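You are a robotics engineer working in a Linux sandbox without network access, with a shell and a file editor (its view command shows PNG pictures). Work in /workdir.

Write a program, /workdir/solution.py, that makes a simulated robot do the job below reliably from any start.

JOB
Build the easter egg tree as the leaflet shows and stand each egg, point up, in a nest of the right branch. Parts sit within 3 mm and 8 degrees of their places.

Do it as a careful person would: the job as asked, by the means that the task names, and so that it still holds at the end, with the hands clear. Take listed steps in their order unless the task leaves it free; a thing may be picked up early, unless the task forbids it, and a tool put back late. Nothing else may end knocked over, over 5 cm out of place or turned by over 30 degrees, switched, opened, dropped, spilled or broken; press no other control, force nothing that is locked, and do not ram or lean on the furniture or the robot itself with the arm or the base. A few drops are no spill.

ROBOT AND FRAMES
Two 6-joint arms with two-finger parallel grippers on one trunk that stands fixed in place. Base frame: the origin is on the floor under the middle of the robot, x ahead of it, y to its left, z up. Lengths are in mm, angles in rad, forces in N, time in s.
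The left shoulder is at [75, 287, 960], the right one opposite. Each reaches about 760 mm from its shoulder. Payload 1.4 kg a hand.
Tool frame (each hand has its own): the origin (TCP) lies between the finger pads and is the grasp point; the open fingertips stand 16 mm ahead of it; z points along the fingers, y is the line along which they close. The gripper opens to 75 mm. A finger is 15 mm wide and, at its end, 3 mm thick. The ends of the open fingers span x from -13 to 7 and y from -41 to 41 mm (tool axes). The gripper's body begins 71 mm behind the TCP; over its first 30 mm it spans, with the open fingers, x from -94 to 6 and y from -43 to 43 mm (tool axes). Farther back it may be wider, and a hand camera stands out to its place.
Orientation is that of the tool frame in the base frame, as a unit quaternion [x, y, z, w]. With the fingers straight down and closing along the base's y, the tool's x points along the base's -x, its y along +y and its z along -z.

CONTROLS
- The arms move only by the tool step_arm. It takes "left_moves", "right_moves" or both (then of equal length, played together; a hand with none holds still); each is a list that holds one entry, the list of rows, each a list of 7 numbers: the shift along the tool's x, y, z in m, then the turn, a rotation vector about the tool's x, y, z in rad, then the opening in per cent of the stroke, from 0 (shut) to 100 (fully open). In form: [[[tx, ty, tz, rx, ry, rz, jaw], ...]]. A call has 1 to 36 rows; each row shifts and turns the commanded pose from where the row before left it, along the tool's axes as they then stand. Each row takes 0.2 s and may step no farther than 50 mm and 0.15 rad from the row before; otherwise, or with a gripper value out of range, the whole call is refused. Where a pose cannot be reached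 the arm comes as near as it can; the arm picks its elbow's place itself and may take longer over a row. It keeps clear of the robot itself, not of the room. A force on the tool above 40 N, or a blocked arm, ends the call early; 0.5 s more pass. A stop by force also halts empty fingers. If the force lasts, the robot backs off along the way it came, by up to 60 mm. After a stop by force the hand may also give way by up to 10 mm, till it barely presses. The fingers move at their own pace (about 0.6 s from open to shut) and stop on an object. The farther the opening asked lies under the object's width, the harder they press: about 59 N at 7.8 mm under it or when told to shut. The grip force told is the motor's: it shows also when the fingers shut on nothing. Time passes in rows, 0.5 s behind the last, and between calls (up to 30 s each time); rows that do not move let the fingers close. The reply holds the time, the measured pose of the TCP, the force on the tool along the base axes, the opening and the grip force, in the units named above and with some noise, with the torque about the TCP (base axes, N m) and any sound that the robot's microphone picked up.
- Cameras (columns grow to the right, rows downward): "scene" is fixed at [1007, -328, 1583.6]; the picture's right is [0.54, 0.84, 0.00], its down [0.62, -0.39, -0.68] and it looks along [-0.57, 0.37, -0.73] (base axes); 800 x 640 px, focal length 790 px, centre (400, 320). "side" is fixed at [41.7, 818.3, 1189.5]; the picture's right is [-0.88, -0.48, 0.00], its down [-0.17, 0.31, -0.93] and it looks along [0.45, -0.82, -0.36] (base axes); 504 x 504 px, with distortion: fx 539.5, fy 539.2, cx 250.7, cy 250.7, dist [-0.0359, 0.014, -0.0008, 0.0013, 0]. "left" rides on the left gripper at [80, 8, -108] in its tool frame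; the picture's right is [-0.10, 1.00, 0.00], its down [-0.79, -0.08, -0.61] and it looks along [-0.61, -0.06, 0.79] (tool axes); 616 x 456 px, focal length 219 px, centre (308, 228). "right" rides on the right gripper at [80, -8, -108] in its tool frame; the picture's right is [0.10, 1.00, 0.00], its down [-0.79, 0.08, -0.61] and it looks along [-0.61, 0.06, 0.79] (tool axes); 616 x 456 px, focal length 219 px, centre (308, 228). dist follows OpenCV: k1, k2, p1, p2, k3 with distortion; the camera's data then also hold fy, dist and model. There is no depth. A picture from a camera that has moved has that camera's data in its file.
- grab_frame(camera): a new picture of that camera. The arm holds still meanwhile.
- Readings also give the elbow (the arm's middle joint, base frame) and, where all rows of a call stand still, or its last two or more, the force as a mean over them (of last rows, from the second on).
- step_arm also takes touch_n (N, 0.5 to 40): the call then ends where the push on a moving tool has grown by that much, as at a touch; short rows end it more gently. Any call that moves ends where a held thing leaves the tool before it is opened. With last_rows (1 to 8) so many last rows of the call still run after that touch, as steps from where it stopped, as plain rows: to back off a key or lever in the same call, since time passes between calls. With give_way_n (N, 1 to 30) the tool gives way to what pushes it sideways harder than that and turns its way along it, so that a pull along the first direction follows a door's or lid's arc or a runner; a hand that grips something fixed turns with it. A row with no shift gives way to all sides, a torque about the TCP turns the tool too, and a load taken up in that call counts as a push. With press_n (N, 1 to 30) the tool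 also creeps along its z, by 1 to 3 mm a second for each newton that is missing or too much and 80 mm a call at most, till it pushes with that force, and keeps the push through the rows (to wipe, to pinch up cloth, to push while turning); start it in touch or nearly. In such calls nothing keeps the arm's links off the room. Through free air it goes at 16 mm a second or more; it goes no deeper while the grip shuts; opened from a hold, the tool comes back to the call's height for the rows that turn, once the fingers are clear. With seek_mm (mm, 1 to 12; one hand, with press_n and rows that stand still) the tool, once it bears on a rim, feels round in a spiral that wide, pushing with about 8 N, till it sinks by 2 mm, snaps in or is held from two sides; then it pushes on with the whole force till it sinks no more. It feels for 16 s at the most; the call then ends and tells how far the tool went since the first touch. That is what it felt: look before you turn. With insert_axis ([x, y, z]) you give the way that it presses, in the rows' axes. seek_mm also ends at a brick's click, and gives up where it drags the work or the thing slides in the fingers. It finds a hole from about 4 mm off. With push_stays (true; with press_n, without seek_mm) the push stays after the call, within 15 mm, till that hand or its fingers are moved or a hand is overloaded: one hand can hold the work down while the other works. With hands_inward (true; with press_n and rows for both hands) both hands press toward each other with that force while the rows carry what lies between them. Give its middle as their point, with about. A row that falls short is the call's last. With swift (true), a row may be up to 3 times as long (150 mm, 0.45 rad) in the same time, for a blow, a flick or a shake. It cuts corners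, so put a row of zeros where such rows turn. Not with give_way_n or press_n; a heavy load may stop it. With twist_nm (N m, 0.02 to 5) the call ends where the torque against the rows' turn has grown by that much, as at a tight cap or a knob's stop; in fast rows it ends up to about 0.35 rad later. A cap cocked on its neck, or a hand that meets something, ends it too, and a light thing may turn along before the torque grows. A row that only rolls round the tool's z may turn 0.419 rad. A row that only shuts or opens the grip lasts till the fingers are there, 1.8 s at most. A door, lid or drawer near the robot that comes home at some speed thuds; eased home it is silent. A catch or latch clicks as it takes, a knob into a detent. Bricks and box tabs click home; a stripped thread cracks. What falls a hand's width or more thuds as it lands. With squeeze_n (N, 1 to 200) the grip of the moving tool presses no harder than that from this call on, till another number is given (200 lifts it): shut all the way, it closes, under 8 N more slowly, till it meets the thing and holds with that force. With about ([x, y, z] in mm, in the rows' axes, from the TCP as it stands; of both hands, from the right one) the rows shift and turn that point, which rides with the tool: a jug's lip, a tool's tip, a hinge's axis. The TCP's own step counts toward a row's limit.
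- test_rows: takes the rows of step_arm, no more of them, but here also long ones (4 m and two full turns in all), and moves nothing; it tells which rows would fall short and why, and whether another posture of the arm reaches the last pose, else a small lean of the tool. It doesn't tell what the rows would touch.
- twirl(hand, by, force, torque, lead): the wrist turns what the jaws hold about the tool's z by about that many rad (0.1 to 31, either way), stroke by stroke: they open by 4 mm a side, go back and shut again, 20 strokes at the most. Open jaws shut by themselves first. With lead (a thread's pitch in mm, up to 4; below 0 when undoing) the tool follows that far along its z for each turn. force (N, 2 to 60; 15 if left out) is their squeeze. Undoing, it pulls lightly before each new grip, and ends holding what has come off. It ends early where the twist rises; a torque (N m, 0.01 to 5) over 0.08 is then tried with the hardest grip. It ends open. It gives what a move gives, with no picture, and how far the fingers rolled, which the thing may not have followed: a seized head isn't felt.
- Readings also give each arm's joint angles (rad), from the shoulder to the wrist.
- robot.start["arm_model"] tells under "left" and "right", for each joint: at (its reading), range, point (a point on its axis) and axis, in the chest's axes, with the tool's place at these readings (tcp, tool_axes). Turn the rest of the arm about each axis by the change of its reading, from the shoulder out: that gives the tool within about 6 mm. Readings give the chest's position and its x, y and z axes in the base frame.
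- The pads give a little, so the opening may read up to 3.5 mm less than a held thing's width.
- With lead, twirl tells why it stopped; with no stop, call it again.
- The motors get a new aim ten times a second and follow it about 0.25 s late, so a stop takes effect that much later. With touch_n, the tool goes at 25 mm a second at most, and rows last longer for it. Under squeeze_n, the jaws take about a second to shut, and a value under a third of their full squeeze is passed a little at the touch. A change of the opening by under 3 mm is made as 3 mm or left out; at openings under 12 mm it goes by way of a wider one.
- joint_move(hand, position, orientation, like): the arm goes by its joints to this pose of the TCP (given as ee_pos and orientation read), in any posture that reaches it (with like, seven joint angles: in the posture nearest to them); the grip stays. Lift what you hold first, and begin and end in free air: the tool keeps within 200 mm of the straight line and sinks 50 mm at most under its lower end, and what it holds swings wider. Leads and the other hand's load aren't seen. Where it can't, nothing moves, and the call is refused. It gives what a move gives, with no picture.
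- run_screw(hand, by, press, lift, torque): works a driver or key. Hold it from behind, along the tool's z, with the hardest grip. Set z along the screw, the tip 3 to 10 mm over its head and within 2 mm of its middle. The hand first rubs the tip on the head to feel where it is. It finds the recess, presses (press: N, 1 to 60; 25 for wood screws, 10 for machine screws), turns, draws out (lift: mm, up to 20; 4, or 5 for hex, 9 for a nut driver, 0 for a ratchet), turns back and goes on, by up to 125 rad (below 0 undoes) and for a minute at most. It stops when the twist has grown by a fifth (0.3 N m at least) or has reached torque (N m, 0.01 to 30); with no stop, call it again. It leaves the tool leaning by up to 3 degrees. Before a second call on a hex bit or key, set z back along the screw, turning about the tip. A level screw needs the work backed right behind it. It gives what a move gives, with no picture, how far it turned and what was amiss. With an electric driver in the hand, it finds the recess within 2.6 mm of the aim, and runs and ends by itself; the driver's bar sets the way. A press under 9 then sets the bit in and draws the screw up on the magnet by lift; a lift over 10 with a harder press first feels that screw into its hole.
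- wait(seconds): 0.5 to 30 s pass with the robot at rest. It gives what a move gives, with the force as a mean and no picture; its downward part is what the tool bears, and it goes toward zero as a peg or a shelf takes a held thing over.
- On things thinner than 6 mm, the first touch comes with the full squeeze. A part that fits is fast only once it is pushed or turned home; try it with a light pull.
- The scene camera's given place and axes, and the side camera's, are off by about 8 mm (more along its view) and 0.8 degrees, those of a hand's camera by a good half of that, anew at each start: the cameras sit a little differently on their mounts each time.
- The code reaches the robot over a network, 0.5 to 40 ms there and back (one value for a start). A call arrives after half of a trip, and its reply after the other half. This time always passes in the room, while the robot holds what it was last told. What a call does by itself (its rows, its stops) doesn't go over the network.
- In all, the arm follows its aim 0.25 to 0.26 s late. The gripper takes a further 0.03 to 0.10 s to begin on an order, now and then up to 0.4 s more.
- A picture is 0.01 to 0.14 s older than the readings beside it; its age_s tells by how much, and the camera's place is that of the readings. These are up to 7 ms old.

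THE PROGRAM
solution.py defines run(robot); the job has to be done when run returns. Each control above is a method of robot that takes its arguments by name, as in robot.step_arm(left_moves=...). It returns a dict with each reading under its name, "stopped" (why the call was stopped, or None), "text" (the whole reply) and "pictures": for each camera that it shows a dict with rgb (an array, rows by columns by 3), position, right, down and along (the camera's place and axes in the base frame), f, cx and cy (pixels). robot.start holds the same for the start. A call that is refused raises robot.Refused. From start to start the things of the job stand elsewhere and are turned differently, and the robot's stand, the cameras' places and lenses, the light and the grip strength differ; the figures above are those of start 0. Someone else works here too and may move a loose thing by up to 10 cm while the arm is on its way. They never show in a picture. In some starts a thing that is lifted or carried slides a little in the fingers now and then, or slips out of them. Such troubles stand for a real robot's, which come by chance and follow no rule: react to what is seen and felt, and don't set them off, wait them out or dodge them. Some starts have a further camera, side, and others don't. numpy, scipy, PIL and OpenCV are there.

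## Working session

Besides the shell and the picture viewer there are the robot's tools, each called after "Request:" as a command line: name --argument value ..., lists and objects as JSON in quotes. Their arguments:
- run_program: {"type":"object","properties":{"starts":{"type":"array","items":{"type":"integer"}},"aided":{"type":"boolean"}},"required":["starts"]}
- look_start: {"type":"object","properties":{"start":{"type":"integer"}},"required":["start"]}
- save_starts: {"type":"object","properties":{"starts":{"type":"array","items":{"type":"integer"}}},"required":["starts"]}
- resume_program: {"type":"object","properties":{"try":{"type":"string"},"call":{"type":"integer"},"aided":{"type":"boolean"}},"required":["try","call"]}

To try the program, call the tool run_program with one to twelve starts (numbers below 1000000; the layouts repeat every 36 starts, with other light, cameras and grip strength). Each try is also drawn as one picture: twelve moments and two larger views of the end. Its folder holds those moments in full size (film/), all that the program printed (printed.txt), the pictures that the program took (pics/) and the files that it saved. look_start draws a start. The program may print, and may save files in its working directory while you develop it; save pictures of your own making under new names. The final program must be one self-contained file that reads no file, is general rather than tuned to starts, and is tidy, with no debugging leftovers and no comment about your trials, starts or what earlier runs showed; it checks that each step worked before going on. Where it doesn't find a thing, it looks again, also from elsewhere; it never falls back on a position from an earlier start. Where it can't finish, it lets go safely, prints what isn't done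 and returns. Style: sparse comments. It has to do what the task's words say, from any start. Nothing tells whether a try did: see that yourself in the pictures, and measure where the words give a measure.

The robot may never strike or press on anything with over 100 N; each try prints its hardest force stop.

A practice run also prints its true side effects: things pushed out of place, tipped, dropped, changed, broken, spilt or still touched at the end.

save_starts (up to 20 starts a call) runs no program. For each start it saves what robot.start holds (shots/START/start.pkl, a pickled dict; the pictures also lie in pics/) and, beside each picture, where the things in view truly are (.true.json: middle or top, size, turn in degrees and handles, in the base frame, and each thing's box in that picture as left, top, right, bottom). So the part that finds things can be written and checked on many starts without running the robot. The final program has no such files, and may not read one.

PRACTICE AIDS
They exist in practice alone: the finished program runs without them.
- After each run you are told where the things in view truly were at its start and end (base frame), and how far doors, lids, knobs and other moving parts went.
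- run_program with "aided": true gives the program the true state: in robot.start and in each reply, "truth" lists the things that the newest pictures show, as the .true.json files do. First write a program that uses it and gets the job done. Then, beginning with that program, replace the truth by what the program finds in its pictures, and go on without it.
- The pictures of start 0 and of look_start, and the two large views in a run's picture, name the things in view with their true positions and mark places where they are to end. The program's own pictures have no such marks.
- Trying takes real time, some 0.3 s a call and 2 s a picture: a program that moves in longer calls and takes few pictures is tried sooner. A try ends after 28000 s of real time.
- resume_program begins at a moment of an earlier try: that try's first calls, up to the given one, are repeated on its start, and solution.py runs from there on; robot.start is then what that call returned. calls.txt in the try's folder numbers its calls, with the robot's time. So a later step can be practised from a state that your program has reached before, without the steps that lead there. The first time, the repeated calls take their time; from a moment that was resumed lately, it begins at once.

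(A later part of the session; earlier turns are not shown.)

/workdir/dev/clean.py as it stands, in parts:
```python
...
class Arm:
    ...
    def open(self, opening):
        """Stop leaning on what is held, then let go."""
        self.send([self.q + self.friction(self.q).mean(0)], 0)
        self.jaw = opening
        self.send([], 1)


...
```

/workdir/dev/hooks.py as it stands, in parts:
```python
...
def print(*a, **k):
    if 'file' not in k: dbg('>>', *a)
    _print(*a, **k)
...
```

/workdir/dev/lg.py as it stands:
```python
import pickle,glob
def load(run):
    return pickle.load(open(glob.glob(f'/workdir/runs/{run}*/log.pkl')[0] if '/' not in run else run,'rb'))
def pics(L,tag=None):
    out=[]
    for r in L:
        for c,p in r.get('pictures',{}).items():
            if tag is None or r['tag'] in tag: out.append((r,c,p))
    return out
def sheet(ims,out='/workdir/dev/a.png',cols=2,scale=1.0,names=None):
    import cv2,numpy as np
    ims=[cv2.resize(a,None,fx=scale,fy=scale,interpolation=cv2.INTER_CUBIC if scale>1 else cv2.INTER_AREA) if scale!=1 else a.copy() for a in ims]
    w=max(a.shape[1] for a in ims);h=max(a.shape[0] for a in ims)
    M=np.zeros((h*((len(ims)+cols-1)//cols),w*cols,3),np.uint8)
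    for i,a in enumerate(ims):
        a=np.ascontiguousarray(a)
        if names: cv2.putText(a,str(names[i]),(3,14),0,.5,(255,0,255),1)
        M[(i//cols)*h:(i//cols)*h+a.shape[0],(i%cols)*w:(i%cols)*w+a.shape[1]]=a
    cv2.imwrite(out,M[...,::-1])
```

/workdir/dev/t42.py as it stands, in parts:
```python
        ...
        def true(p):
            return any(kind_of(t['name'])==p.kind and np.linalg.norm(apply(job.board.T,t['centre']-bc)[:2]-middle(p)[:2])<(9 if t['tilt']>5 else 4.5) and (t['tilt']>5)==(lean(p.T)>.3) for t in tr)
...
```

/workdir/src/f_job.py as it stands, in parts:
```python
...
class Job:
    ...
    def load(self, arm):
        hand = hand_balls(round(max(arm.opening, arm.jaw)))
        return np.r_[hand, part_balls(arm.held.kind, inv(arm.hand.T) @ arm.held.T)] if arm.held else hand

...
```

```bash
cd /workdir && sed -n 395,618p src/c_vision.py
```

```text
def fit_spin(views, things, thing):
    """Turn a thing with a square peg about its axis toward where the peg's edges stand out best, as steps or as glints."""
    start, angles, scores = thing.local, np.arange(-45, 45, 1.5) * DEG, []
    for angle in angles:
        thing.local, score = start @ upright((0, 0, 0), angle), 0
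        for view in views:
            m = view.outline(things, [thing])
            on_peg, m.u = m.local[:, 2] > PEGS[thing.kind][0] + 1, m.u - 0.4 * m.outward[:, None] * m.n
            a, b, c, d, e = np.log(view.across(m, np.array([-1.3, -0.8, 0, 0.8, 1.3]))[0] + 8).transpose(1, 0, 2)
            contrast = np.hypot(np.linalg.norm(d - b, axis=1), 3.5 * np.maximum((2 * c - a - e).mean(1), 0) * (m.outward == 0))[on_peg]
            score += (contrast / (contrast + 0.25) - 0.15).sum() / (len(contrast) + 20)
        scores.append(score + 0.02 * np.exp(-(angle / 0.15) ** 2))
    angle = angles[np.argmax(scores)]
    thing.local = start @ upright((0, 0, 0), angle * (0.6 if abs(angle) < 0.15 else 1))
    thing.cov[5, 5] += (2 * DEG) ** 2


def fit_hand(view, things, hand, usual):
    """If a hand fits its own camera's picture badly, try from all round its usual pose: one edge may pass for another."""
    def fit(reaches, favour):
        count, share = refine([view], things, [hand], reaches, [hand])[hand]
        return SimpleNamespace(quality=share * min(count / 100, 1) + favour, T=hand.T, cov=hand.cov)

    fits = [fit((3, 1.5), 0.12)]
    for z, y, x in product((0, -8, 8, -16, 16), (0, -7, 7), (0, -7, 7)):
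        if fits[-1].quality > 0.87:
            break
        hand.put(view.eye.T @ shifted(usual, (x, y, z)), (4, 4, 4, 0.3, 0.3, 0.3), view.eye)
        fits.append(fit((10, 5, 3, 1.5), 0))
    keep_best(hand, fits[:1] + [other for other in fits if other.quality > 0.75])


def fit_tipping(views, things, branch):
    """Fit a branch and all above it, trying the angles that an egg may have tipped it to."""
    level = upright(branch.T[:3, 3], heading(branch.T))
    poses = [branch.T] + [level @ pose(R=turn(1, angle * DEG)) for angle in (0, -3.5, 3.5, -7, 7)]
    keep_best(branch, [fit_alone(views, things, branch, T, (3, 2, 1, 2, 2, 1.5), (7, 3, 1.5)) for T in poses])


@cache
def egg_turns():
    """Every way that an egg may be turned, about 5 degrees apart; a quarter turn about its axis makes no difference."""
    k = np.arange(1600)
    angles = [(swing, tilt, spin) for swing, tilt in zip(k * 2.39996, np.arccos(1 - (k + 0.5) / 800)) for spin in np.arange(0, 90, 5) * DEG]
    return np.float32(Rotation.from_euler('ZYZ', angles).as_matrix())


def strokes(view, things, egg):
    """Round an egg: the picture's small pale marks, scaled by their spread, where nothing hides it, and the patch's corner."""
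    belly = apply(egg.T, UP * EGG_BELLY)
    far = np.linalg.norm(belly - view.eye.T[:3, 3])
    size, middle = view.f / apply(inv(view.eye.T), belly)[2], view.project(belly)
    if not 0.6 < size < 4 or not view.inside(middle):
        return None
    half = int(45 * size)
    u = np.rint(middle) + np.mgrid[-half:half + 1, -half:half + 1][::-1].transpose(1, 2, 0)
    pale = cv2.morphologyEx(np.log(view.at(view.rgb, u).min(2) + 15), cv2.MORPH_TOPHAT, np.ones((2 * int(1.6 * size + 0.7) + 1,) * 2))
    clear = view.cast([thing for thing in things if thing is not egg], u.reshape(-1, 2))[0].reshape(pale.shape) > far - 3
    clear = ndimage.binary_erosion(clear & view.inside(u), iterations=2)
    own = clear & (view.cast([egg], u.reshape(-1, 2))[1] == 0).reshape(pale.shape)
    if own.sum() < 150:
        return None
    pale = np.minimum(pale, np.percentile(pale[own], 93))
    return view, np.float32((pale - pale[own].mean()) / (pale[own].std() + 1e-6) * clear), np.float32(clear), u[0, 0]


def paint_match(patches, belly, turns):
    """For each of the turns of an egg about its belly: by how many spreads of chance its paint agrees with the patches."""
    (points, normals, pale), agreement, weights = egg_paint(), 0, 1
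    for view, marks, clear, corner in patches:
        back = inv(view.eye.T)
        R, centre = np.float32(back[:3, :3]) @ turns, np.float32(apply(back, belly))
        x, y, z = (R[:, i] @ points.T + centre[i] for i in range(3))
        facing = -(np.float32(unit(centre)) @ R) @ normals.T - 20 / np.linalg.norm(centre)
        col, row = (c / z * np.float32(view.f) + np.float32(zero) for c, zero in zip((x, y), view.centre - corner))
        weight = np.clip(np.float32(3 * facing - 0.5), 0, 1) * pale
        agreement = agreement + (weight * cv2.remap(marks, col, row, cv2.INTER_LINEAR)).sum(1)
        weights = weights + (weight ** 2 * cv2.remap(clear, col, row, cv2.INTER_NEAREST)).sum(1)
    return agreement / np.sqrt(weights + 10)


def fit_paint(views, things, egg):
    """A fit of an egg, turned to where its paint is seen; None if that cannot be made out. The egg is left as it is."""
    patches = list(filter(None, (strokes(view, things, egg) for view in views)))
    if not patches:
        return None
    start, was, rng, fits = egg.T, (egg.local, egg.cov), np.random.default_rng(0), []

    def polish(belly, turns, spreads):
        for spread in spreads:
            nudges = Rotation.from_rotvec(np.r_[[[0, 0, 0]], rng.normal(size=(40, 3)) * spread * DEG]).as_matrix()
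            tries = np.float32(nudges @ turns[:, None])
            scores = paint_match(patches, belly, tries.reshape(-1, 3, 3)).reshape(len(turns), -1)
            turns = tries[np.arange(len(turns)), scores.argmax(1)]
        return turns, scores.max(1)

    belly = apply(start, UP * EGG_BELLY)
    turns, scores = polish(belly, egg_turns()[np.argsort(-paint_match(patches, belly, egg_turns()))[:60]], (2.5, 1.3))
    while len(fits) < 5 and scores.max() > 0:
        R, place = turns[scores.argmax()], belly
        scores[turns[:, :, 2] @ R[:, 2] > 0.97] = 0
        for reaches in (5, 2.5, 1.5), (2.5, 1.5):
            least = Rotation.align_vectors([R[:, 2]], [start[:3, 2]])[0].as_matrix() @ start[:3, :3]
            fit = fit_alone(views, things, egg, pose(place - least[:, 2] * EGG_BELLY, least), (2, 2, 2, 0.5, 0.5, 0.5), reaches)
            place = apply(fit.T, UP * EGG_BELLY)
            (R,), (fit.paint,) = polish(place, R[None], (2.5, 1.5, 0.7))
        fit.quality += fit.paint / 4 + 0.1 * R[:, 2] @ start[:3, 2]
        fits.append(fit)
    egg.local, egg.cov = was
    best = max(fits, key=lambda fit: fit.quality, default=None)
    clear = all(slant(fit.T, best.T) < 14 * DEG or fit.quality < best.quality - 0.45 for fit in fits)
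    return best if best and clear and best.paint > 5 and best.share + 0.03 * best.paint > 0.7 else None


def fit_tilt(views, things, egg, usual):
    """Fit an egg in a nest: as its paint shows, else by its outline, with the usual pose favoured over those rolled over."""
    def fit(T):
        return fit_alone(views, things, egg, T, (3, 3, 3, 8, 8, 8), (6, 3, 1.5))

    def rolled(angle, count):
        belly = pose(UP * EGG_BELLY)
        return [fit(usual @ belly @ screw(np.r_[0, 0, 0, turn(2, k * 2 * np.pi / count)[0] * angle * DEG]) @ inv(belly)) for k in range(count)]

    fits = [fit(egg.T), fit_alone(views, things, egg, usual, (2, 2, 1, 2, 2, 2), (5, 2.5, 1.5))]
    plain = fits[1]
    plain.quality += 0.15
    if plain.share < 0.7:
        fits += rolled(30, 5) + rolled(75, 7)
    best = keep_best(egg, fits)
    painted = fit_paint(views, things, egg)
    return keep_best(egg, [plain if slant(painted.T, usual) < 10 * DEG else painted]) if painted else best


def fit_lying(views, things, egg):
    """Fit a loose egg as standing, which is favoured, or as lying on its side; its paint has the last word."""
    def fit(rest, spread, nudge=(0, 0)):
        belly = apply(egg.T, UP * EGG_BELLY)[:2] + nudge
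        return fit_alone(views, things, egg, shifted(rest, np.r_[belly, level]), spread, (6, 3, 1.5))

    start, level, lying = egg.T, BOARD_LEVEL - 12 * (apply(egg.T, UP * EGG_BELLY)[2] < BOARD_LEVEL + 14.5), resting(egg.kind)[1:]
    fits = [as_it_is(views, things, egg, 0.06)] if abs(start[2, 2] - lying[0][2, 2]) < 0.08 else []
    for rest, nudge in [(T, (0, 0)) for T in lying[::2]] + [(np.eye(4), d) for d in ((0, 0), (5, 0), (-5, 0), (0, 5), (0, -5))]:
        egg.put(start, np.ones(6))
        fits.append(fit(rest, LYING_EGG if lean(rest) else STANDING_EGG, nudge))
        fits[-1].quality += 0.12 * (not lean(rest))
    best = keep_best(egg, fits)
    painted = fit_paint(views, things, egg)
    if not painted or slant(painted.T, best.T) < 8 * DEG:
        return best
    rest = min(np.eye(4), upright((0, 0, 0), np.arctan2(*painted.T[1::-1, 2])) @ lying[0], key=lambda T: slant(T, painted.T))
    return fit(rest, STANDING_EGG) if slant(rest, painted.T) < 14 * DEG else keep_best(egg, [painted])


def fit_slid(views, things, part, way):
    """Fit a held part as if it had slid along the fingers."""
    poses = [shifted(part.T, way * far) for far in (-5, 4, 8, 13, 18)]
    return keep_best(part, [as_it_is(views, things, part, 0.08)] + [
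        fit_alone(views, things, part, T, (2, 2, 2, 1.5, 1.5, 1.5), (5, 2.5, 1.5)) for T in poses])


def fit_widely(views, things, thing, axes, spread):
    """Fit a thing from many poses that are strewn round its present one by `spread` (mm, degrees) in the given axes."""
    rng, fits = np.random.default_rng(0), [as_it_is(views, things, thing, 0.15)]
    for scale in np.linspace(1.2, 0.4, 24):
        best = keep_best(thing, fits)
        if best.share > 0.8:
            break
        frame = pose(apply(best.T, skin(thing.kind)[0].mean(0)), axes)
        T = frame @ screw(rng.normal(size=6) * spread * np.repeat([scale, scale * DEG], 3)) @ inv(frame) @ best.T
        fits.append(fit_alone(views, things, thing, T, (4, 4, 4, 6, 6, 6), (10, 5, 2.5, 1.5)))
    return keep_best(thing, fits)


def propped(views, things, thing, T):
    """Fits of a branch that looks like one at T but leans on something else."""
    ray, spread, fits = views[0].eye.T[:3, 3] - T[:3, 3], (8, 8, 8, 12, 6, 6), []
    for pitch, roll in product((-10, 0, 10), (-35, 0, 35)):
        start = shifted(T, ray / ray[2] * 18) @ pose(R=turn(1, pitch * DEG) @ turn(0, roll * DEG))
        fit = fit_alone(views, things + [thing], thing, start, spread, (14, 8, 4, 2, 1.5))
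        fit.thing, fit.trust = Thing(thing.kind, fit.T, np.full(6, 2)), (fit.quality - 0.5) * min(fit.shown / 0.7, 1)
        if fit.quality > 1.2 and lean(fit.T) > 5 * DEG and abs(Room(things).gap(part_balls(thing.kind, fit.T))) < 4:
            fits.append(fit)
    return fits


def find(views, things, kind, spots, seats):
    """The best fit of one more thing of this kind to the views, with the trust that it earns; or None."""
    thing, fits = Thing(kind, np.eye(4), np.ones(6)), []
    resting_poses, seated_poses = (bird_candidates if kind == 'bird' else candidates)(views, things, kind, spots, seats)
    for seated, poses in enumerate((resting_poses, seated_poses)):
        for T in poses:
            lying = lean(T) > 1
            spread = LYING_EGG if kind in EGGS else (5, 5, 2, 10, 10, 15)
            spread = (3, 3, 3, 5, 5, 10) if seated else spread if lying else (5, 5, 0.1, 0.1, 0.1, 15)
            fit = fit_alone(views, things + [thing], thing, T, spread, (8, 4, 2, 1.5))
            if seated and kind in EGGS:
                fit = fit_tilt(views, things + [thing], thing, T)
            fit.thing = Thing(kind, fit.T, spread)
            fit.trust = (fit.quality + 0.25 * (kind == 'bird') - (0.25 if kind in EGGS else 0.1) * lying) * min(fit.shown / (0.5 if seated else 0.7), 1)
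            if fit.quality > 0.35 and fit.wrong < 0.3 and fit.right > 60 and (seated or Room(things).gap(part_balls(kind, fit.T)) > -6):
                fits.append(fit)
    if kind in REACH and resting_poses and all(fit.trust < 0.6 for fit in fits):
        fits += propped(views, things, thing, resting_poses[0])
    return max(fits, key=lambda fit: fit.trust * fit.right ** 0.2, default=None)


def find_board(view, level):
    """Where a level board at this height best lies between table on all sides, as the view shows it."""
    area = Thing('board', upright((450, 0, level)), np.ones(6))
    area.solids = [Solid(box((-250, 250), (-600, 600), (-1, 0)), 'board')]
    view.balance([area])
    cells = np.mgrid[50:950:5, -800:800:5].transpose(1, 2, 0)
    u = view.project(np.dstack([cells, np.full(cells.shape[:2], level)]))
    table, board = view.at(view.odds[0], u), view.at(view.odds[1], u)
    vote = np.float32((board - table) / (board + table + 1) * view.inside(u))
    best = []
    for yaw in np.arange(-9, 10, 3) * DEG:
        off = abs(np.mgrid[-230:231:5, -440:441:5].transpose(1, 2, 0) @ turn(2, yaw)[:2, :2]) - (150, 370)
        edge = off.max(2)
        score = cv2.filter2D(vote, -1, np.float32(np.where(edge < 0, 0.3 + 0.7 * (edge > -40), -1.0 * (edge < 40))),
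                             borderType=cv2.BORDER_CONSTANT)
        best.append((score.max(), yaw, *cells.reshape(-1, 2)[score.argmax()]))
    _, yaw, x, y = max(best)
    return upright((x, y, level), yaw)
```

```bash
cd /workdir && sed -n 60,318p src/f_job.py
```

```text
    def furnish(self):
        """The table, the leaflet's stand behind the board, the robot's own platform and the layer that loose parts lie in."""
        self.table = fixture(box((-230, 600), (-900, 900), (-60, -12)), self.board)
        self.apron = fixture(box((-185, 185), (-410, 410), (-14, -12)), self.board, 'table')
        self.leaflet = fixture(slab([(195, -12), (330, 255), (600, 255), (600, -12)], 450), self.board)
        self.platform = fixture(box((-300, 188), (-418, 418), (808, 884)), None)
        self.layer = fixture(box((-230, 260), (-550, 550), (0, 58)), self.board)

    @property
    def things(self):
        return [self.board, self.apron, self.platform] + self.parts + [thing for arm in self.arms for thing in (arm.hand, arm.forearm)]

    @property
    def free_arms(self):
        return [arm for arm in self.arms if arm is not self.steadier]

    @property
    def stack(self):
        """The parts that are threaded on the foot's peg and on each other, from the bottom up."""
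        return [part for part in self.tree[2:] if part.kind not in EGGS]

    def holder(self):
        return next((arm for arm in self.arms if arm.held), None)

    def loose(self, kind):
        return [part for part in self.parts if part.kind == kind and part not in self.tree]

    def missing(self):
        return list((Counter(PARTS) - Counter(part.kind for part in self.parts)).elements())

    def forget(self, part):
        """Give up a part's place as known; it is the first where the part will be sought."""
        self.parts.remove(part)
        self.tree = [other for other in self.tree if other is not part]
        self.leads.append(part)
        part.put(part.T if part.parent in self.tree else shifted(part.T, UP * (BOARD_LEVEL + 20 - middle(part)[2])), np.ones(6))
        for arm in self.arms:
            if arm.held is part:
                arm.held, arm.jaw = None, max(arm.jaw, 50)

    # Looking

    def sight(self, arms, unsteady):
        """Take pictures and keep those whose camera can be fitted to the steady things. Returns their arms."""
        steady = [self.board, self.apron] + [part for part in self.parts if part not in unsteady + [arm.held for arm in self.arms]]
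        self.views, self.seen = [], {}
        for arm, view in [(arm, arm.snap()) for arm in arms]:
            arm.tone = view.balance(self.things, arm.tone)
            if view.locate(self.things, steady) > -0.25:
                arm.allow()
                self.views.append(view)
            else:
                arm.predict()
        return [arm for arm in arms if arm.eye in [view.eye for view in self.views]]

    def settle(self):
        """With every branch in balance and no hand on it, the tree stands straight."""
        if not self.steadier and all(len(self.nests([kind], self.tree)) == len(self.nests([kind], self.parts)) != 1 for kind in REACH):
            for part in self.stack:
                part.straighten(0.25)

    def look(self, arms):
        """Fit the cameras, the hands and the parts to new pictures. Returns the share of each outline that is borne out."""
        tipping = self.stack if len(self.stack) == len(STACK) else []
        arms = self.sight(arms, riders(self.parts, tipping[0]) if tipping else [])
        if not arms:
            return Counter()
        for part in self.parts:
            tips, turns = 0.8 * (part in tipping), 0.3 * (part.kind not in EGGS and part not in self.tree[:2])
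            part.loosen((0.2, 0.2, 0, tips, tips, turns))
            if part in self.tree[2:]:
                site = self.sites[part]
                part.tether(site.place, (0.6 * site.play, 0.6 * site.play, 0.2 + 0.6 * tips))
        self.settle()
        self.board.loosen((0.3, 0.3, 0, 0, 0, 0.03))
        wanted = [self.board] + self.parts + [arm.hand for arm in arms]
        self.seen = refine(self.views, self.things, [arm.eye for arm in arms] + wanted, (7, 4, 2.5, 1.5), wanted)
        for branch in tipping[1::2]:
            if self.seen[branch][0] > 40 and self.seen[branch][1] < 0.6:
                fit_tipping(self.views, self.things, branch)
                self.seen = refine(self.views, self.things, riders(self.parts, tipping[0]), (4, 2.5, 1.5), self.parts)
        for arm, view in zip(arms, self.views):
            if self.seen[arm.hand][1] < 0.5 and arm.jaw:
                fit_hand(view, self.things, arm.hand, inv(arm.mount))
            arm.learn()
        return Counter({thing: share for thing, (_, share) in self.seen.items()})

    def spots(self, kind):
        """Points on the board and on the table round it where a part may rest; an egg may roll as far as the leaflet."""
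        cells = np.mgrid[-200:261 if kind in EGGS else 201:4, -560:561:4].reshape(2, -1).T
        spots = apply(self.board.T, np.c_[cells, np.where((abs(cells) < (150, 370)).all(1), 0, -12)])
        return spots[spots[:, 0] > 205]

    def seats(self, kind):
        """The sites on the tree where a lost part of this kind may have come to rest."""
        due, site = self.next_step() if self.tree else (None, None)
        return self.nests(REACH, self.parts) if kind in EGGS else [site] * (kind == due)

    def footing(self, part):
        return apply(inv(self.board.T), part.T[:3, 3]) * (1, 1, 0)

    def ringed(self, egg):
        return any(np.linalg.norm(ring - self.footing(egg)) < 20 for ring in self.rings)

    def add(self, part):
        for site in self.seats(part.kind):
            if site.near(part):
                part.put(part.T, (2, 2, 2, 5, 5, 10), site.supports[-1])
        self.parts.append(part)
        if part.kind in EGGS and lean(part.T) < 0.5 and len(self.stack) < len(STACK) and not self.ringed(part):
            self.rings.append(self.footing(part))
        if part.kind == 'foot':
            part.put(upright(part.T[:3, 3], heading(self.board.T)), (3, 3, 0.1, 0.1, 0.1, 0.1))
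            self.tree = [part, Thing('peg', part.T, (0.3, 0.3, 0.1, 0.1, 0.1, 1.5), part)]
            self.parts.append(self.tree[1])
        refine(self.views, self.things, [view.eye for view in self.views] + self.parts, (5, 3, 1.5))
        if part.kind == 'trunk piece':
            fit_spin(self.views, self.things, part)

    def search(self, trust=0.85):
        """Seek the missing parts in the newest pictures, the plainest first. What is seen but not trusted becomes a lead."""
        while self.views and self.missing():
            fits = [find(self.views, self.things, kind, self.spots(kind), [site.at() for site in self.seats(kind)])
                    for kind in dict.fromkeys(self.missing())]
            fits, count = sorted(filter(None, fits), key=lambda fit: -fit.trust), len(self.parts)
            for fit in fits:
                if fit.trust > max(trust, fits[0].trust - 0.3) and Room(self.parts[count:]).gap(part_balls(fit.thing.kind, fit.T)) > -6:
                    self.add(fit.thing)
            if len(self.parts) == count:
                self.leads += [fit.thing for fit in fits if all(np.linalg.norm(middle(lead) - middle(fit.thing)) > 30 for lead in self.leads)]
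                break
        self.leads = [lead for lead in self.leads if lead.kind in self.missing()]

    def review(self, trust=0.85):
        """Give up the parts that the newest pictures do not bear out, and seek them there."""
        fixed = self.tree[:2] + self.stack[:len(STACK) - 1] + [arm.held for arm in self.arms] + self.tree[-1:] * bool(self.steadier)
        for part, (count, share) in self.seen.items():
            if part in self.parts and part not in fixed:
                if part.kind in EGGS and part.parent and count > 25 and share < 0.7:
                    share = self.check_egg(part)
                blurred = count > 35 and share < (0.3 if part.kind == 'bird' else 0.4) and not part.parent
                if blurred or share < 0.6 and likeness(self.views, self.things, part).wrong > 0.4:
                    self.forget(part)
        self.search(trust)

    def check_egg(self, egg):
        """See whether an egg stands upright; one that has toppled counts as loose. Returns the share borne out."""
        if egg.parent:
            seats = [site.base.T @ site.local for site in self.nests([egg.parent.kind], [])]
            share = fit_tilt(self.views, self.things, egg, min(seats, key=lambda T: np.linalg.norm((T - egg.T)[:3, 3]))).share
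        else:
            share = fit_lying(self.views, self.things, egg).share
        self.seen[egg] = self.seen[egg][0], share
        if egg in self.tree and self.sites[egg].holds(egg):
            self.sites[egg].seat(egg)
        elif egg in self.tree:
            self.tree.remove(egg)
        return share

    def overlook(self):
        """A picture of the whole table, with its camera fitted to the things."""
        view = View(self.robot.grab_frame(camera='scene')['pictures']['scene'], self.overseer)
        self.overseer.loosen((10, 10, 10, 1, 1, 1))
        tone = view.balance(self.things)
        view.locate(self.things, [self.board, self.apron] + self.parts)
        view.balance(self.things, tone)
        self.views, self.seen = [view], {}

    def anchor(self, arm, view):
        """Fit a camera, and its hand, while only the board is known: pixels of neither board nor table do not count."""
        arm.eye.loosen((15, 15, 0, 0, 0, 2))
        arm.tone = view.balance(self.things)
        view.verdict *= view.odds.argmax(0) < 2
        view.locate(self.things, [self.board, self.apron], np.inf, (0, 1, 2, 0.3) * 4)
        arm.tone = view.balance(self.things, arm.tone)
        refine([view], self.things, [arm.hand], (16, 10, 5, 2), [arm.hand])
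        fit_hand(view, self.things, arm.hand, inv(arm.mount))

    def survey(self):
        self.board.local = find_board(View(self.robot.start['pictures']['scene'], self.overseer), BOARD_LEVEL)
        for arm in self.arms:
            arm.follow([arm.home])
        self.views = [arm.snap() for arm in self.arms]
        told = np.array([arm.eye.T[:3, 3] for arm in self.arms])
        for arm, view in zip(self.arms, self.views):
            self.anchor(arm, view)
        # Lay the scene where both cameras are nearest to their readings.
        seen = np.array([arm.eye.T[:3, 3] for arm in self.arms])
        yaw = np.angle(complex(*(told[0] - told[1])[:2]) / complex(*(seen[0] - seen[1])[:2]))
        shift = upright(told.mean(0) * (1, 1, 0), yaw) @ pose(-seen.mean(0) * (1, 1, 0))
        for body in [self.board, self.overseer] + [arm.eye for arm in self.arms]:
            body.local = shift @ body.local
        self.search()
        for arm in self.arms:
            arm.eye.loosen((2, 2, 2, 0.3, 0.3, 0.3))
            arm.learn()
        for body in [self.board] + self.parts:
            body.loosen((1.5, 1.5, 0, 0, 0, 0) * np.array(body.parent is None))
        for y in (225, -250):
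            self.examine(apply(self.board.T, (0, y, 20)), lambda ray: abs(ray[1]) + 0.2)

    def examine(self, target, worth, trust=0.85):
        """Look at a place from near by, with the arm on its side if it can, and seek the missing parts there."""
        for arm in sorted(self.free_arms, key=lambda arm: np.linalg.norm(arm.foot[:3, 3] - target)):
            if self.watch(arm, target, worth):
                self.look([arm])
                return self.review(trust)

    def study(self, egg):
        """Look at an egg that is not upright with both cameras: to one, its blunt end may pass for its point."""
        arms = [arm for arm in self.free_arms if self.watch(arm, middle(egg), lambda ray: 1.1 - abs(ray @ egg.T[:3, 2]))]
        egg.loosen((2, 2, 0, 0, 0, 5))
        self.look(arms)
        if self.views:
            self.check_egg(egg)
        self.review()

    def seek(self, kinds):
        """Follow the leads, and look at one place after another until no part of these kinds is missing."""
        places = [(0, -280), (0, 0), (0, 280), (170, -160), (170, 160), (-120, -120), (-120, 120), (0, -440), (0, 440)]
        tour, followed, overlooked = list(product((0, 1), places)), [], False
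        while tour:
            repeats = [sum(np.linalg.norm(middle(lead) - place) < 40 for place in followed) for lead in self.leads]
            if min(repeats, default=3) < 3:
                lead = self.leads.pop(np.argmin(repeats))
                across = lead.T[:3, 1] if lead.kind == 'bird' else turn(2, min(repeats) * 2.1) @ (0.3, 0, -1)
                followed.append(middle(lead))
                self.examine(middle(lead), lambda ray: abs(ray @ across) ** 2, 0.8 - 0.13 * min(repeats))
            elif set(kinds) & set(self.missing()):
                if len(tour) % 4 == 2 and not overlooked:
                    overlooked = True
                    self.overlook()
                    self.search(np.inf)
                    continue
                (axis, (x, y)), overlooked = tour.pop(0), False
                self.examine(apply(self.board.T, (x, y, 20)), lambda ray: abs(ray[axis]) + 0.2)
            else:
                break
        self.leads = []

    # Moving

    def load(self, arm):
        hand = hand_balls(round(max(arm.opening, arm.jaw)))
        return np.r_[hand, part_balls(arm.held.kind, inv(arm.hand.T) @ arm.held.T)] if arm.held else hand

    def obstacles(self, but):
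        return [self.board, self.table, self.leaflet, self.platform] + [part for part in self.parts if part is not but]

    def room(self, arm, more=np.zeros((0, 4))):
        """What is in the arm's way: while a part is missing, that is the whole layer that it may lie in."""
        other = arm.mate
        balls = np.r_[other.balls(other.q, self.load(other)), more] + (0, 0, 0, 12)
        return Room(self.obstacles(arm.held) + [self.layer] * bool(self.missing()), balls)

    def way(self, arm, goal):
        """A free way to a posture; the other arm is parked if it bars it."""
        if goal is None:
            raise Mishap(f'the {arm.name} arm cannot reach')
```

```bash
cd /workdir && cat dev/hooks.py && cat dev/t8.py && cat dev/v2.py | head -60 && python3 -c "
import json,glob
f=glob.glob('shots/4/pics/*scene.true.json')[0];print(json.load(open(f))['things'][0])"
```

```text
# ---------------- dev hooks
import pickle as _pk, time as _tm, traceback as _tb
_LOG = open('log.txt', 'w'); _SN = []; _J = [None]; _N = [0, 0]
np.set_printoptions(precision=1, suppress=True, linewidth=220)
def dbg(*a):
    print('[%d %.0fs]' % (_N[0], _T[0]), *a, file=_LOG, flush=True)
_T = [0.0]; _TRUTH = [None]; _TR = {}; _CAP = 2100
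class _Rob:
    def __init__(s, r): s.r = r; s.start = r.start; s.Refused = r.Refused
    def __getattr__(s, n):
        f = getattr(s.r, n)
        def g(**k):
            _N[0] += 1
            try: out = f(**k)
            except s.r.Refused as e: dbg('REPLY refused', n, e); raise
            _T[0] = out.get('time', _T[0])
            if n == 'grab_frame': _N[1] += 1; _TRUTH[0] = out.get('truth'); _TR[_N[1]] = out.get('truth')
            if _T[0] > _CAP: raise TimeoutError('cap')
            if out.get('stopped') or 'sound' in out.get('text', '').lower(): dbg('REPLY', n, out.get('stopped'), [l for l in out['text'].split('\n') if 'sound' in l.lower()])
            return out
        return g
def _state(job):
    bodies = [job.board] + job.parts + [a.hand for a in job.arms] + [a.eye for a in job.arms]
    return dict(bodies=[(getattr(b, 'kind', 'eye'), b.local.copy(), b.cov.copy(), bodies.index(b.parent) if b.parent in bodies else None) for b in bodies],
                tree=[bodies.index(p) for p in job.tree], sites={bodies.index(p): (bodies.index(x.base), x.local, x.depth, x.ways, x.place) for p, x in job.sites.items() if p in bodies and x.base in bodies}, rings=list(job.rings), steadier=job.steadier and job.steadier.name, overseer=job.overseer.T, call=_N[0], pic=_N[1],
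                arms=[{k: (v.copy() if hasattr(v, 'copy') else v) for k, v in vars(a).items() if k not in ('robot', 'eye', 'hand', 'held', 'forearm', 'mate')} | dict(held=bodies.index(a.held) if a.held in bodies else None, reply={k: v for k, v in a.reply.items() if k not in ('pictures', 'arm_model', 'truth')}) for a in job.arms])
def _wrap(cls, name, after=None, before=None):
    f = getattr(cls, name)
    def g(s, *a, **k):
        t = _tm.process_time(); b = before(s, *a, **k) if before else None
        out = f(s, *a, **k)
        if after: after(s, out, b, _tm.process_time() - t, *a, **k)
        return out
    setattr(cls, name, g)
def _pp(T): return '%s lean %.1f hd %.1f' % (T[:3, 3], lean(T) / DEG, heading(T) / DEG)
def _short(k): return ''.join(w[0] for w in k.split()) if ' ' in k else k[:2]
_MER = []
_wrap(View, 'locate', lambda s, o, b, t, *a: _MER.append(o))
_ft = fit_tipping
def fit_tipping(views, things, thing):
    T = thing.T; _ft(views, things, thing); dbg('  tipping', thing.kind, twist(inv(T) @ thing.T)[3:] / DEG)
_fs = fit_spin
def fit_spin(views, things, thing):
    T = thing.T; _fs(views, things, thing); dbg('  spin', thing.kind, 'by %.1f' % (twist(inv(T) @ thing.T)[5] / DEG), 'hd %.1f' % (heading(thing.T) / DEG))
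_fw = fit_widely
def fit_widely(views, things, thing, *a):
    T = thing.T; s = _fw(views, things, thing, *a); d = twist(inv(T) @ thing.T)
    dbg('  wide', thing.kind, 'share %.2f' % s.share, d[:3], d[3:] / DEG); return s
_fsl = fit_slid
def fit_slid(views, things, thing, way):
    T = thing.T; s = _fsl(views, things, thing, way); dbg('  slid', thing.kind, 'share %.2f by %.1f' % (s.share, (thing.T - T)[:3, 3] @ way)); return s
_fly = fit_lying
def fit_lying(views, things, egg):
    s = _fly(views, things, egg); dbg('  lying', egg.kind, 'share %.2f' % s.share, _pp(egg.T)); return s
_fp = fit_paint
def fit_paint(views, things, egg):
    s = _fp(views, things, egg); dbg('  paint', egg.kind, *(['z %.1f share %.2f slant %.0f lean %.0f' % (s.paint, s.share, slant(s.T, egg.T) / DEG, lean(s.T) / DEG)] if s else ['-'])); return s
_fl = fit_tilt
def fit_tilt(views, things, egg, usual):
    t = _tm.process_time(); s = _fl(views, things, egg, usual); d = inv(usual) @ egg.T
    dbg('  tilt', egg.kind, 'share %.2f q %.2f' % (s.share, s.quality), _pp(d), '%.1fs' % (_tm.process_time() - t)); return s
def _look_b(s, arms):
    _MER.clear(); _SN.append(dict(before=_state(s), arms=[a.name for a in arms])); return [a.eye.T for a in arms], [a.held.local if a.held else None for a in arms]
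def _look_a(s, seen, b, t, arms):
    _SN[-1]['after'] = _state(s)
    d = [twist(inv(e) @ a.eye.T) for e, a in zip(b[0], arms)]
    hd = ['held %s %s' % (twist(inv(h) @ a.held.local)[:3], twist(inv(h) @ a.held.local)[3:] / DEG) for h, a in zip(b[1], arms) if h is not None and a.held]
    seen = s.seen
    dbg('look#%d' % (len(_SN) - 1), *['%s %.1fmm %.1fdeg m%.2f' % (a.name[0], np.linalg.norm(x[:3]), np.linalg.norm(x[3:]) / DEG, m) for a, x, m in zip(arms, d, _MER)], *hd,
        ' '.join('%s:%d/%.0f' % (_short(k.kind), v[0], v[1] * 100) for k, v in seen.items() if v[0] > 15 and (v[1] < 0.6 or k.parent in [a.eye for a in arms] and k.kind != 'hand')), '%.1fs' % t)
_wrap(Job, 'look', _look_a, _look_b)
def _search_a(s, out, b, t, *a):
    dbg('search %.1fs' % t, 'missing', s.missing(), '; '.join('%s %s' % (_short(p.kind), _pp(inv(s.board.T) @ p.T)) for p in s.parts if p not in b))
_wrap(Job, 'search', _search_a, lambda s, *a: list(s.parts))
_wrap(Job, 'survey', lambda s, *a: (dbg('board', _pp(s.board.T), 'hands', [twist(a.mount @ a.hand.local)[:3] for a in s.arms]), _SN.append(dict(after=_state(s), arms=['left', 'right']))))
def _plan_a(s, m, b, t, part, site, f):
    dbg('plan %.1fs' % t, part.kind, _pp(part.T), 'cost %.1f' % m.cost, *([m.arm.name, 'to', m.site.base.kind, m.end[:3, 3], 'tilt %.0f rough %d' % (np.arcsin(m.grasp.T[2, 0]) / DEG, m.grasp.rough)] if np.isfinite(m.cost) else []))
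_wrap(Job, 'plan', _plan_a)
_wrap(Job, 'entry_miss', lambda s, o, b, t, arm, tip: dbg('  miss %.2f h %.1f' % o[:2], np.round((arm.held.T[:3, 3] - o[2] * o[1] - tip[:3, 3])[:2], 2).tolist()) if _tb.extract_stack()[-3].line.startswith(('if self.entry',)) else None)
def _force(a): return np.array(a.reply[a.name + '_contact_force'])
_wrap(Arm, 'line', lambda s, o, b, t, T, *a, **k: dbg('  line', s.name[0], 'err', (s.hand.T - T)[:3, 3], 'F', _force(s)))
_wrap(Arm, 'hit', lambda s, o, b, t, T, *a, **k: dbg('  hit', s.name[0], 'err', (s.hand.T - T)[:3, 3]))
_wrap(Arm, 'dip', lambda s, o, b, t, *a: dbg('  dip', s.name[0], 'moved', (s.hand.T - b)[:3, 3], 'F', _force(s)), lambda s, *a: s.hand.T)
_wrap(Arm, 'shut', lambda s, o, b, t, *a: dbg('  grip', s.name[0], a, s.opening, s.reply[s.name + '_gripper_force']))
_wrap(Arm, 'open', lambda s, o, b, t, *a: dbg('  open', s.name[0], a, s.opening))
_wrap(Job, 'watch', lambda s, o, b, t, arm, target, *a, **k: dbg('watch %.1fs' % t, arm.name, o, 'eye-target', arm.eye.T[:3, 3] - target))
_wrap(Job, 'travel', lambda s, o, b, t, arm, T, *a, **k: dbg('travel %.1fs' % t, arm.name, 'err', (arm.tool(arm.q) - T)[:3, 3]))
_wrap(Job, 'relieve', None, lambda s: s.steadier and dbg('RELIEVE', s.steadier.name))
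_wrap(Job, 'shed', None, lambda s, a: dbg('SHED'))
_wrap(Job, 'study', lambda s, o, b, t, e: dbg('STUDY', e.kind, _pp(e.T)))
_wrap(Job, 'overlook', lambda s, *a: dbg('OVERLOOK'))
_wrap(Job, 'forget', None, lambda s, p: dbg('FORGET', p.kind, _pp(p.T)))
_wrap(Job, 'put', lambda s, o, b, t, arm, site: dbg('PUT', b.kind, 'on', site.base.kind, _pp(inv(site.at()) @ b.T), 'holds', site.holds(b), '| tree leans', np.array([lean(p.T) / DEG for p in s.tree[2:]])), lambda s, arm, site: arm.held)
_wrap(Job, '__init__', lambda s, *a: _J.__setitem__(0, s))
_wrap(Job, "inspect", lambda s, *a: dbg("INSPECT", np.array([s.askew(x) / DEG for x in s.stack]), '; '.join('%s %s' % (_short(p.kind), _pp(x.offset(p))) for p, x in s.sites.items() if p in s.parts)))
_print = print
def print(*a, **k):
    if 'file' not in k: dbg('>>', *a)
    _print(*a, **k)
_run = run
def run(robot):
    try:
        _run(_Rob(robot))
    except Exception:
        dbg(_tb.format_exc()); _print('CRASH', _tb.format_exc()[-300:])
    finally:
        if _J[0]: _SN.append(dict(after=_state(_J[0]), arms=[]))
        _pk.dump(_SN, open('snaps.pkl', 'wb')); _pk.dump(_TR, open('truth.pkl', 'wb'))
_wrap(Job, 'square', lambda s, o, b, t, p: dbg('SQUARED', p.kind, 'from %.1f' % b, 'to', np.array([s.askew(x) / DEG for x in s.stack])), lambda s, p: s.askew(p) / DEG)
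_wrap(Job, 'draw_out', None, lambda s, e, h: dbg('DRAW', e.kind, _pp(e.T), h.arm.name, 'cost %.1f' % h.cost))
_fh = fit_hand
def fit_hand(view, things, hand, *a):
    T = hand.local; _fh(view, things, hand, *a); dbg('  HANDFIT', twist(inv(T) @ hand.local)[:3])
exec(open('/workdir/dev/v2.py').read())
np.set_printoptions(precision=1,suppress=True,linewidth=200)
run='020_start313';kind='long branch'
for k in map(int,sys.argv[1:]):
    job,arms=restore(run,k,'before');job.parts=[p for p in job.parts if p.kind!=kind];job.look(arms)
    t=time.time();job.search();print(k,job.missing(),[(l.kind,middle(l)) for l in job.leads],'%.0fs'%(time.time()-t))
    for p in job.loose(kind):
        m=job.plan(p,job.next_step()[1],job.arms)
        print('  ',p.T[:3,3],'lean %.0f'%(lean(p.T)/DEG),'plan %.1f'%m.cost,*([m.arm.name,'rough',m.grasp.rough,m.site.base.kind,m.end[:3,3]] if m.cost<1e9 else []),'%.0fs'%(time.time()-t),flush=True)
import pickle,json,sys,time,glob,os
for _f in ('a_geom','b_shapes','c_vision','d_arm','e_plan','f_job'): exec(compile(open(f'/workdir/src/{_f}.py').read(),_f,'exec'))
sys.path.insert(0,'/workdir/dev')
from lg import sheet
np.set_printoptions(precision=2,suppress=True,linewidth=200)
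def rundir(r): return glob.glob(f'/workdir/runs/{r}')[0]
def picture(run,call,cam):
    f=sorted((x for x in glob.glob(f'{rundir(run)}/pics/*.png') if '/000_' not in x),key=lambda x:int(os.path.basename(x).split('_')[0]))[call-1][:-4];assert cam in f[-6:],f;p=json.load(open(f+'.json'));p['rgb']=cv2.imread(f+'.png')[...,::-1].copy();return p
class Replay:
    class Refused(Exception): pass
    def __init__(s,run,call): s.run,s.call=run,call
    def grab_frame(s,camera):
        s.call+=1;return {'pictures':{camera:picture(s.run,s.call,camera)}}
_snaps={}
def snaps(run):
    if run not in _snaps: _snaps[run]=pickle.load(open(rundir(run)+'/snaps.pkl','rb'))
    return _snaps[run]
def restore(run,k,which='after'):
    sn=snaps(run)[k];st=sn[which];job=Job.__new__(Job);B=[]
    for kind,local,cov,par in st['bodies']:
        b=Body(local) if kind=='eye' else Thing(kind,local,np.ones(6));b.local,b.cov=local.copy(),cov.copy();B.append(b)
    for b,x in zip(B,st['bodies']): b.parent=B[x[3]] if x[3] is not None else None
    job.board,job.parts,job.tree,job.rings=B[0],B[1:-4],[B[i] for i in st['tree']],list(st['rings']);job.arms=[];job.furnish();job.views=[];job.leads=[];job.sites={B[i]:Site(B[x[0]],x[1],x[2],x[3],[]) for i,x in st.get("sites",{}).items()}
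    for i,x in st.get('sites',{}).items():
        if len(x)>4: job.sites[B[i]].place=x[4];job.sites[B[i]].supports=[B[i].parent]
    job.overseer=Body(st.get('overseer',np.eye(4)));job.seen={}
    for b,c in zip(B,st.get('checked',[])): b.checked=c
    for k_,v in st.get('job',{}).items(): setattr(job,k_,v)
    job.robot=Replay(run,sn['before']['pic'] if 'before' in sn else st['pic']-2)
    for i,d in enumerate(st['arms']):
        a=Arm.__new__(Arm);vars(a).update({k:(v.copy() if hasattr(v,'copy') else v) for k,v in d.items()});a.hand,a.eye=B[-4+i],B[-2+i];a.held=B[d['held']] if d['held'] is not None else None;a.hand.solids=hand_shape(a.opening);a.forearm=Thing('forearm',a.foot@pose(links(a.q)[1],turn(2,a.q[0])@turn(1,a.q[1]+a.q[2]-BEND)),np.ones(6));a.robot=job.robot;job.arms.append(a)
    job.arms[0].mate,job.arms[1].mate=job.arms[::-1]
    job.steadier=next((a for a in job.arms if a.name==st.get('steadier')),None)
    return job,[a for n in sn['arms'] for a in job.arms if a.name==n]
def overlay(view,things,centre=None,half=60,size=500,draw=True,gamma=1):
    H,W=view.raw.shape[:2]
    if centre is None: s=size/W*1.0;o=np.zeros(2);wh=(size,int(H*s))
    else: s=size/2/half;o=view.project(np.array(centre,float))-half;wh=(size,size)
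    a=cv2.warpAffine(view.raw,np.array([[s,0,-o[0]*s],[0,s,-o[1]*s]]),wh,flags=cv2.INTER_CUBIC if s>1 else cv2.INTER_AREA)
    if gamma!=1: a=np.uint8(255*(a/255.)**gamma)
    if draw:
        m=view.outline(things,things)
        for p in (m.u-o)*s: cv2.circle(a,tuple(map(int,np.round(p*8))),10 if s>2 else 5,(255,0,255) if s<=2 else (0,255,255),-1,cv2.LINE_AA,3)
    return a
def views_of(job,arms):
    out=[]
    for a in arms:
        p=job.robot.grab_frame(a.name)['pictures'][a.name];v=View(p,a.eye);v.raw=p['rgb'];out.append(v)
    return out
{'name': 'trunk piece', 'centre': [327.0, -74.0, 754.0], 'size': [27.0, 27.0, 62.0], 'yaw': 73.0, 'tilt': 90, 'foot_top_z': [735.0, 772.0], 'box': [487, 278, 529, 303]}
```

```bash
cd /workdir && sed -n 290,394p src/c_vision.py && sed -n 56,100p src/d_arm.py && grep -n "def snap" -A8 src/d_arm.py
```

```text
    return np.clip(np.log((odds + 1) / (known + 1)), -2.5, 2.5) * view.verdict[:, ::3, ::3].any(0), depth.reshape(u.shape[:2])


def evidence(views, maps, surface, T, shifts):
    """How much a thing posed at T and moved by each of the shifts adds to explaining the views."""
    points, normals, area, stuff = surface
    points, normals, total = apply(T, points), normals @ T[:3, :3].T, 0
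    for view, (gain, depth) in zip(views, maps):
        to_eye = view.eye.T[:3, 3] - points - shifts[:, None]
        far = np.linalg.norm(to_eye, axis=2)
        pixels = area * np.maximum((to_eye * normals).sum(2), 0) * view.f ** 2 / far ** 3
        u = view.project(points + shifts[:, None])
        col, row = np.moveaxis(((np.clip(u, 0, view.size - 3) + 1.5) / 3).astype(int), 2, 0)
        total = total + (gain[stuff, row, col] * pixels * view.inside(u) * (depth[row, col] > far - 6)).sum(1)
    return total


def candidates(views, things, kind, spots, seats):
    """The likeliest poses of one more thing of this kind, resting on one of the spots, and the seats that it may be in."""
    maps, surface, rests = [gains(view, things) for view in views], skin(kind), resting(kind)
    hint = 0
    for view, (gain, _) in zip(views, maps):
        near, u = ndimage.uniform_filter(gain[SHAPES[kind][0].stuff], 3), view.project(spots + UP * 16)
        hint = hint + np.maximum(near[tuple((np.clip(u, 0, view.size - 1)[:, ::-1] / 3).astype(int).T)], 0) * view.inside(u)
    spots = spots[np.argsort(-hint)[:max(min((hint > 0.5).sum(), 900), 1)]]
    scores = np.array([evidence(views, maps, surface, T, spots) for T in rests])
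    ways, least = np.array([T[:3, 2] for T in rests]), max(0.2 * scores.max(), 30)
    found = []
    for standing in (True, False) * 4:
        i, j = np.unravel_index((scores * ((ways[:, 2:] > 0.5) == standing)).argmax(), scores.shape)
        if scores[i, j] > least:
            found.append(shifted(rests[i], spots[j]))
            scores[np.ix_(np.linalg.norm(ways - ways[i], axis=1) < 1, np.linalg.norm(spots - spots[j], axis=1) < 14)] = 0
    return found, [T for T in seats if evidence(views, maps, surface, T, np.zeros((1, 3)))[0] > least]


def wings(view, things):
    """The red patches in a view that have pale wood all round them and are none of the things, each as its pixels."""
    red = view.odds[REDS].max(0) > np.delete(view.odds, REDS, 0).max(0)
    pale = view.odds[PALE].max(0) > np.delete(view.odds, PALE, 0).max(0) / 4
    labels, found = ndimage.label(red, np.ones((3, 3)))[0], []
    for i, (rows, cols) in enumerate(ndimage.find_objects(labels)):
        window = np.s_[max(rows.start - 5, 0):rows.stop + 5, max(cols.start - 5, 0):cols.stop + 5]
        away, green = ndimage.distance_transform_edt(labels[window] != i + 1), view.rgb[window][..., 1]
        rim = (away > 2) & (away < 3.5)
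        if 8 < (away == 0).sum() < 3000 and pale[window][rim].mean() > 0.65:
            half = (np.percentile(green[away == 0], 10) + np.median(green[rim])) / 2
            patch, rim = (np.argwhere(mask)[:, ::-1] + (window[1].start, window[0].start) for mask in ((away < 2) & (green < half), rim))
            within, around = (np.isin(view.cast(things, u)[2], REDS).sum() / max(len(u), 1) for u in (patch, rim))
            vivid = len(patch) > 20 and np.percentile(view.at(view.tone, patch)[:, 0], 80) > np.median(view.at(view.tone, rim)[:, 0]) + 0.35
            if vivid and (within < 0.2 or around > within - 0.15):
                found.append(patch)
    return found


def bird_candidates(views, things, kind, spots, seats):
    """The bird has the board's colour, so it is sought by its wing: resting poses that lay the wing on a red patch."""
    found, best = [], []
    for view in views:
        eye = view.eye.T[:3, 3]
        for patch, rest, level in product(wings(view, things), resting(kind), (spots[:, 2].min(), spots[:, 2].max())):
            ray = view.eye.T[:3, :3] @ np.r_[(patch.mean(0) - view.centre) / view.f, 1]
            corners = apply(rest, [(x, -7.4 * np.sign(ray @ rest[:3, 1]), z) for x, z in WING]) + UP * level
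            shift = eye + ray * (corners[:, 2].mean() - eye[2]) / ray[2] - corners.mean(0)
            triangle = np.c_[view.project(corners + shift), np.ones(3)]
            shared = (np.c_[patch, np.ones(len(patch))] @ np.linalg.pinv(triangle) > -0.03).all(1).sum()
            overlap = shared / (abs(np.linalg.det(triangle)) * 0.6 + len(patch) - shared)
            if overlap > 0.65 and ray[2] < 0 and np.linalg.norm(spots - shift - UP * level, axis=1).min() < 9:
                found.append((shifted(rest, shift + UP * level), overlap))
    for T, _ in sorted(found, key=lambda pair: -pair[1]):
        if all(np.linalg.norm((T - other)[:3] * (1, 1, 1, 0.02)) > 0.5 for other in best):
            best.append(T)
    return best[:12], seats


def riders(things, thing):
    return [other for other in things if thing in other.chain()]


def fit_alone(views, things, thing, T, spread, reaches):
    """Fit one thing, with all that it carries, from the pose T, and tell how well the views bear it out."""
    thing.put(T, spread, thing.parent)
    refine(views, things, [thing], reaches, riders(things, thing))
    found, weight, miss = np.concatenate([(view.last.found, view.last.weight, view.last.miss) for view in views], 1)
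    fit = likeness(views, things, thing)
    fit.quality = (found + weight * np.exp(-2 * miss ** 2)).sum() / (len(miss) + 10) - fit.wrong
    fit.share, fit.T, fit.cov = found.sum() / max(len(miss), 1), thing.T, thing.cov
    return fit


def as_it_is(views, things, thing, favour):
    """The thing's present estimate as a fit, favoured over others."""
    T, cov = thing.T, thing.cov
    fit = fit_alone(views, things, thing, T, np.ones(6), (3, 1.5))
    fit.T, fit.cov, fit.quality = T, cov, fit.quality + favour
    return fit


def keep_best(thing, fits):
    best = max(fits, key=lambda fit: fit.quality)
    thing.put(best.T, np.zeros(6), thing.parent)
    thing.cov = best.cov
    return best


def hand_balls(opening):
    """Balls (x, y, z, radius) that fill out the hand, in the tool's axes."""
    z = np.array([15.5, 9, 1, -8, -18, -28, -38, -49, -60])
    backs, thicks = np.interp(-z, (-16, 11, 37, 60), (-7, -26, -47, -92)), np.interp(-z, (-16, 11, 37, 60), (3, 7, 17, 24))
    balls = [(x, side * (opening / 2 + y), c, np.interp(-c, (0, 60), (0, 4)))
             for c, back, thick in zip(z, backs, thicks) for x in np.linspace(back, 6.5, int((6.5 - back) / 11) + 2)
             for side in (-1, 1) for y in (0, thick)]
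    balls += [(x, y, -79, 10) for x in np.linspace(-86, -2, 7) for y in np.linspace(-35, 35, 6)]
    balls += [(-44, 0, c, 32) for c in (-105, -125, -145, -170)] + [(-82, 0, -98, 17)]
    return np.array(balls + [(x, 0, -120, 13) for x in range(-5, 75, 15)] + [(86, y, -116, 17) for y in (-7, 7)])


class Arm:
    """One arm: its readings, a running estimate of how they differ from the truth, and its moves."""

    def __init__(self, robot, name):
        self.robot, self.name, self.sign = robot, name, 1 if name == 'right' else -1
        self.foot = pose((60, -300 * self.sign, 960))
        self.read(robot.start)
        self.command, self.jaw, self.side, self.held, self.mate = self.told, STROKE, np.zeros(6), None, None
        picture = robot.start['pictures'].get(name) or robot.grab_frame(camera=name)['pictures'][name]
        self.mount = inv(self.told) @ camera(picture)
        self.lag, self.bias, self.doubt = LAG.copy(), np.zeros(24), DOUBT.copy()
        self.eye, self.tone, self.forearm = Body(np.eye(4)), None, Thing('forearm', np.eye(4), np.ones(6))
        self.hand = Thing('hand', inv(self.mount), (4, 4, 4, 0.3, 0.3, 0.3), self.eye)
        self.predict()
        self.home = self.joints(pose((340, -250 * self.sign, 970), downward(0, 5 * DEG)))
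        self.park = self.joints(pose((280, -460 * self.sign, 970), downward(-0.5 * self.sign, 0)))

    def read(self, reply):
        self.reply, self.opening = reply, reply[self.name + '_grip_width']
        j = reply[self.name + '_joint angles']
        self.told = pose(reply[self.name + '_ee_pos'], Rotation.from_quat(reply[self.name + '_orientation']).as_matrix())
        # The joint angles are told more coarsely than the tool's pose.
        q, scale = np.array([j[0], j[1], j[3], j[4], j[5] - np.pi / 2, j[6]]), np.repeat([10, 1400], 3)
        q[[0, 4, 5]] *= self.sign
        J, off = slopes(forward, q) * scale[:, None], twist(inv(self.foot @ forward(q)) @ self.told) * scale
        self.q = q + np.linalg.solve(J.T @ J + np.eye(6) * 1e6, J.T @ off)

    def snap(self):
        self.predict()
        return View(self.robot.grab_frame(camera=self.name)['pictures'][self.name], self.eye)

    def eye_at(self, q, side, bias):
        true = q + bias[:6] + bias[6:12] * load(q) - PLAY * side
95:    def snap(self):
96-        self.predict()
97-        return View(self.robot.grab_frame(camera=self.name)['pictures'][self.name], self.eye)
98-
99-    def eye_at(self, q, side, bias):
100-        true = q + bias[:6] + bias[6:12] * load(q) - PLAY * side
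101-        return self.foot @ screw(bias[12:18]) @ forward(true) @ self.mount @ screw(bias[18:])
102-
103-    def predict(self):
```

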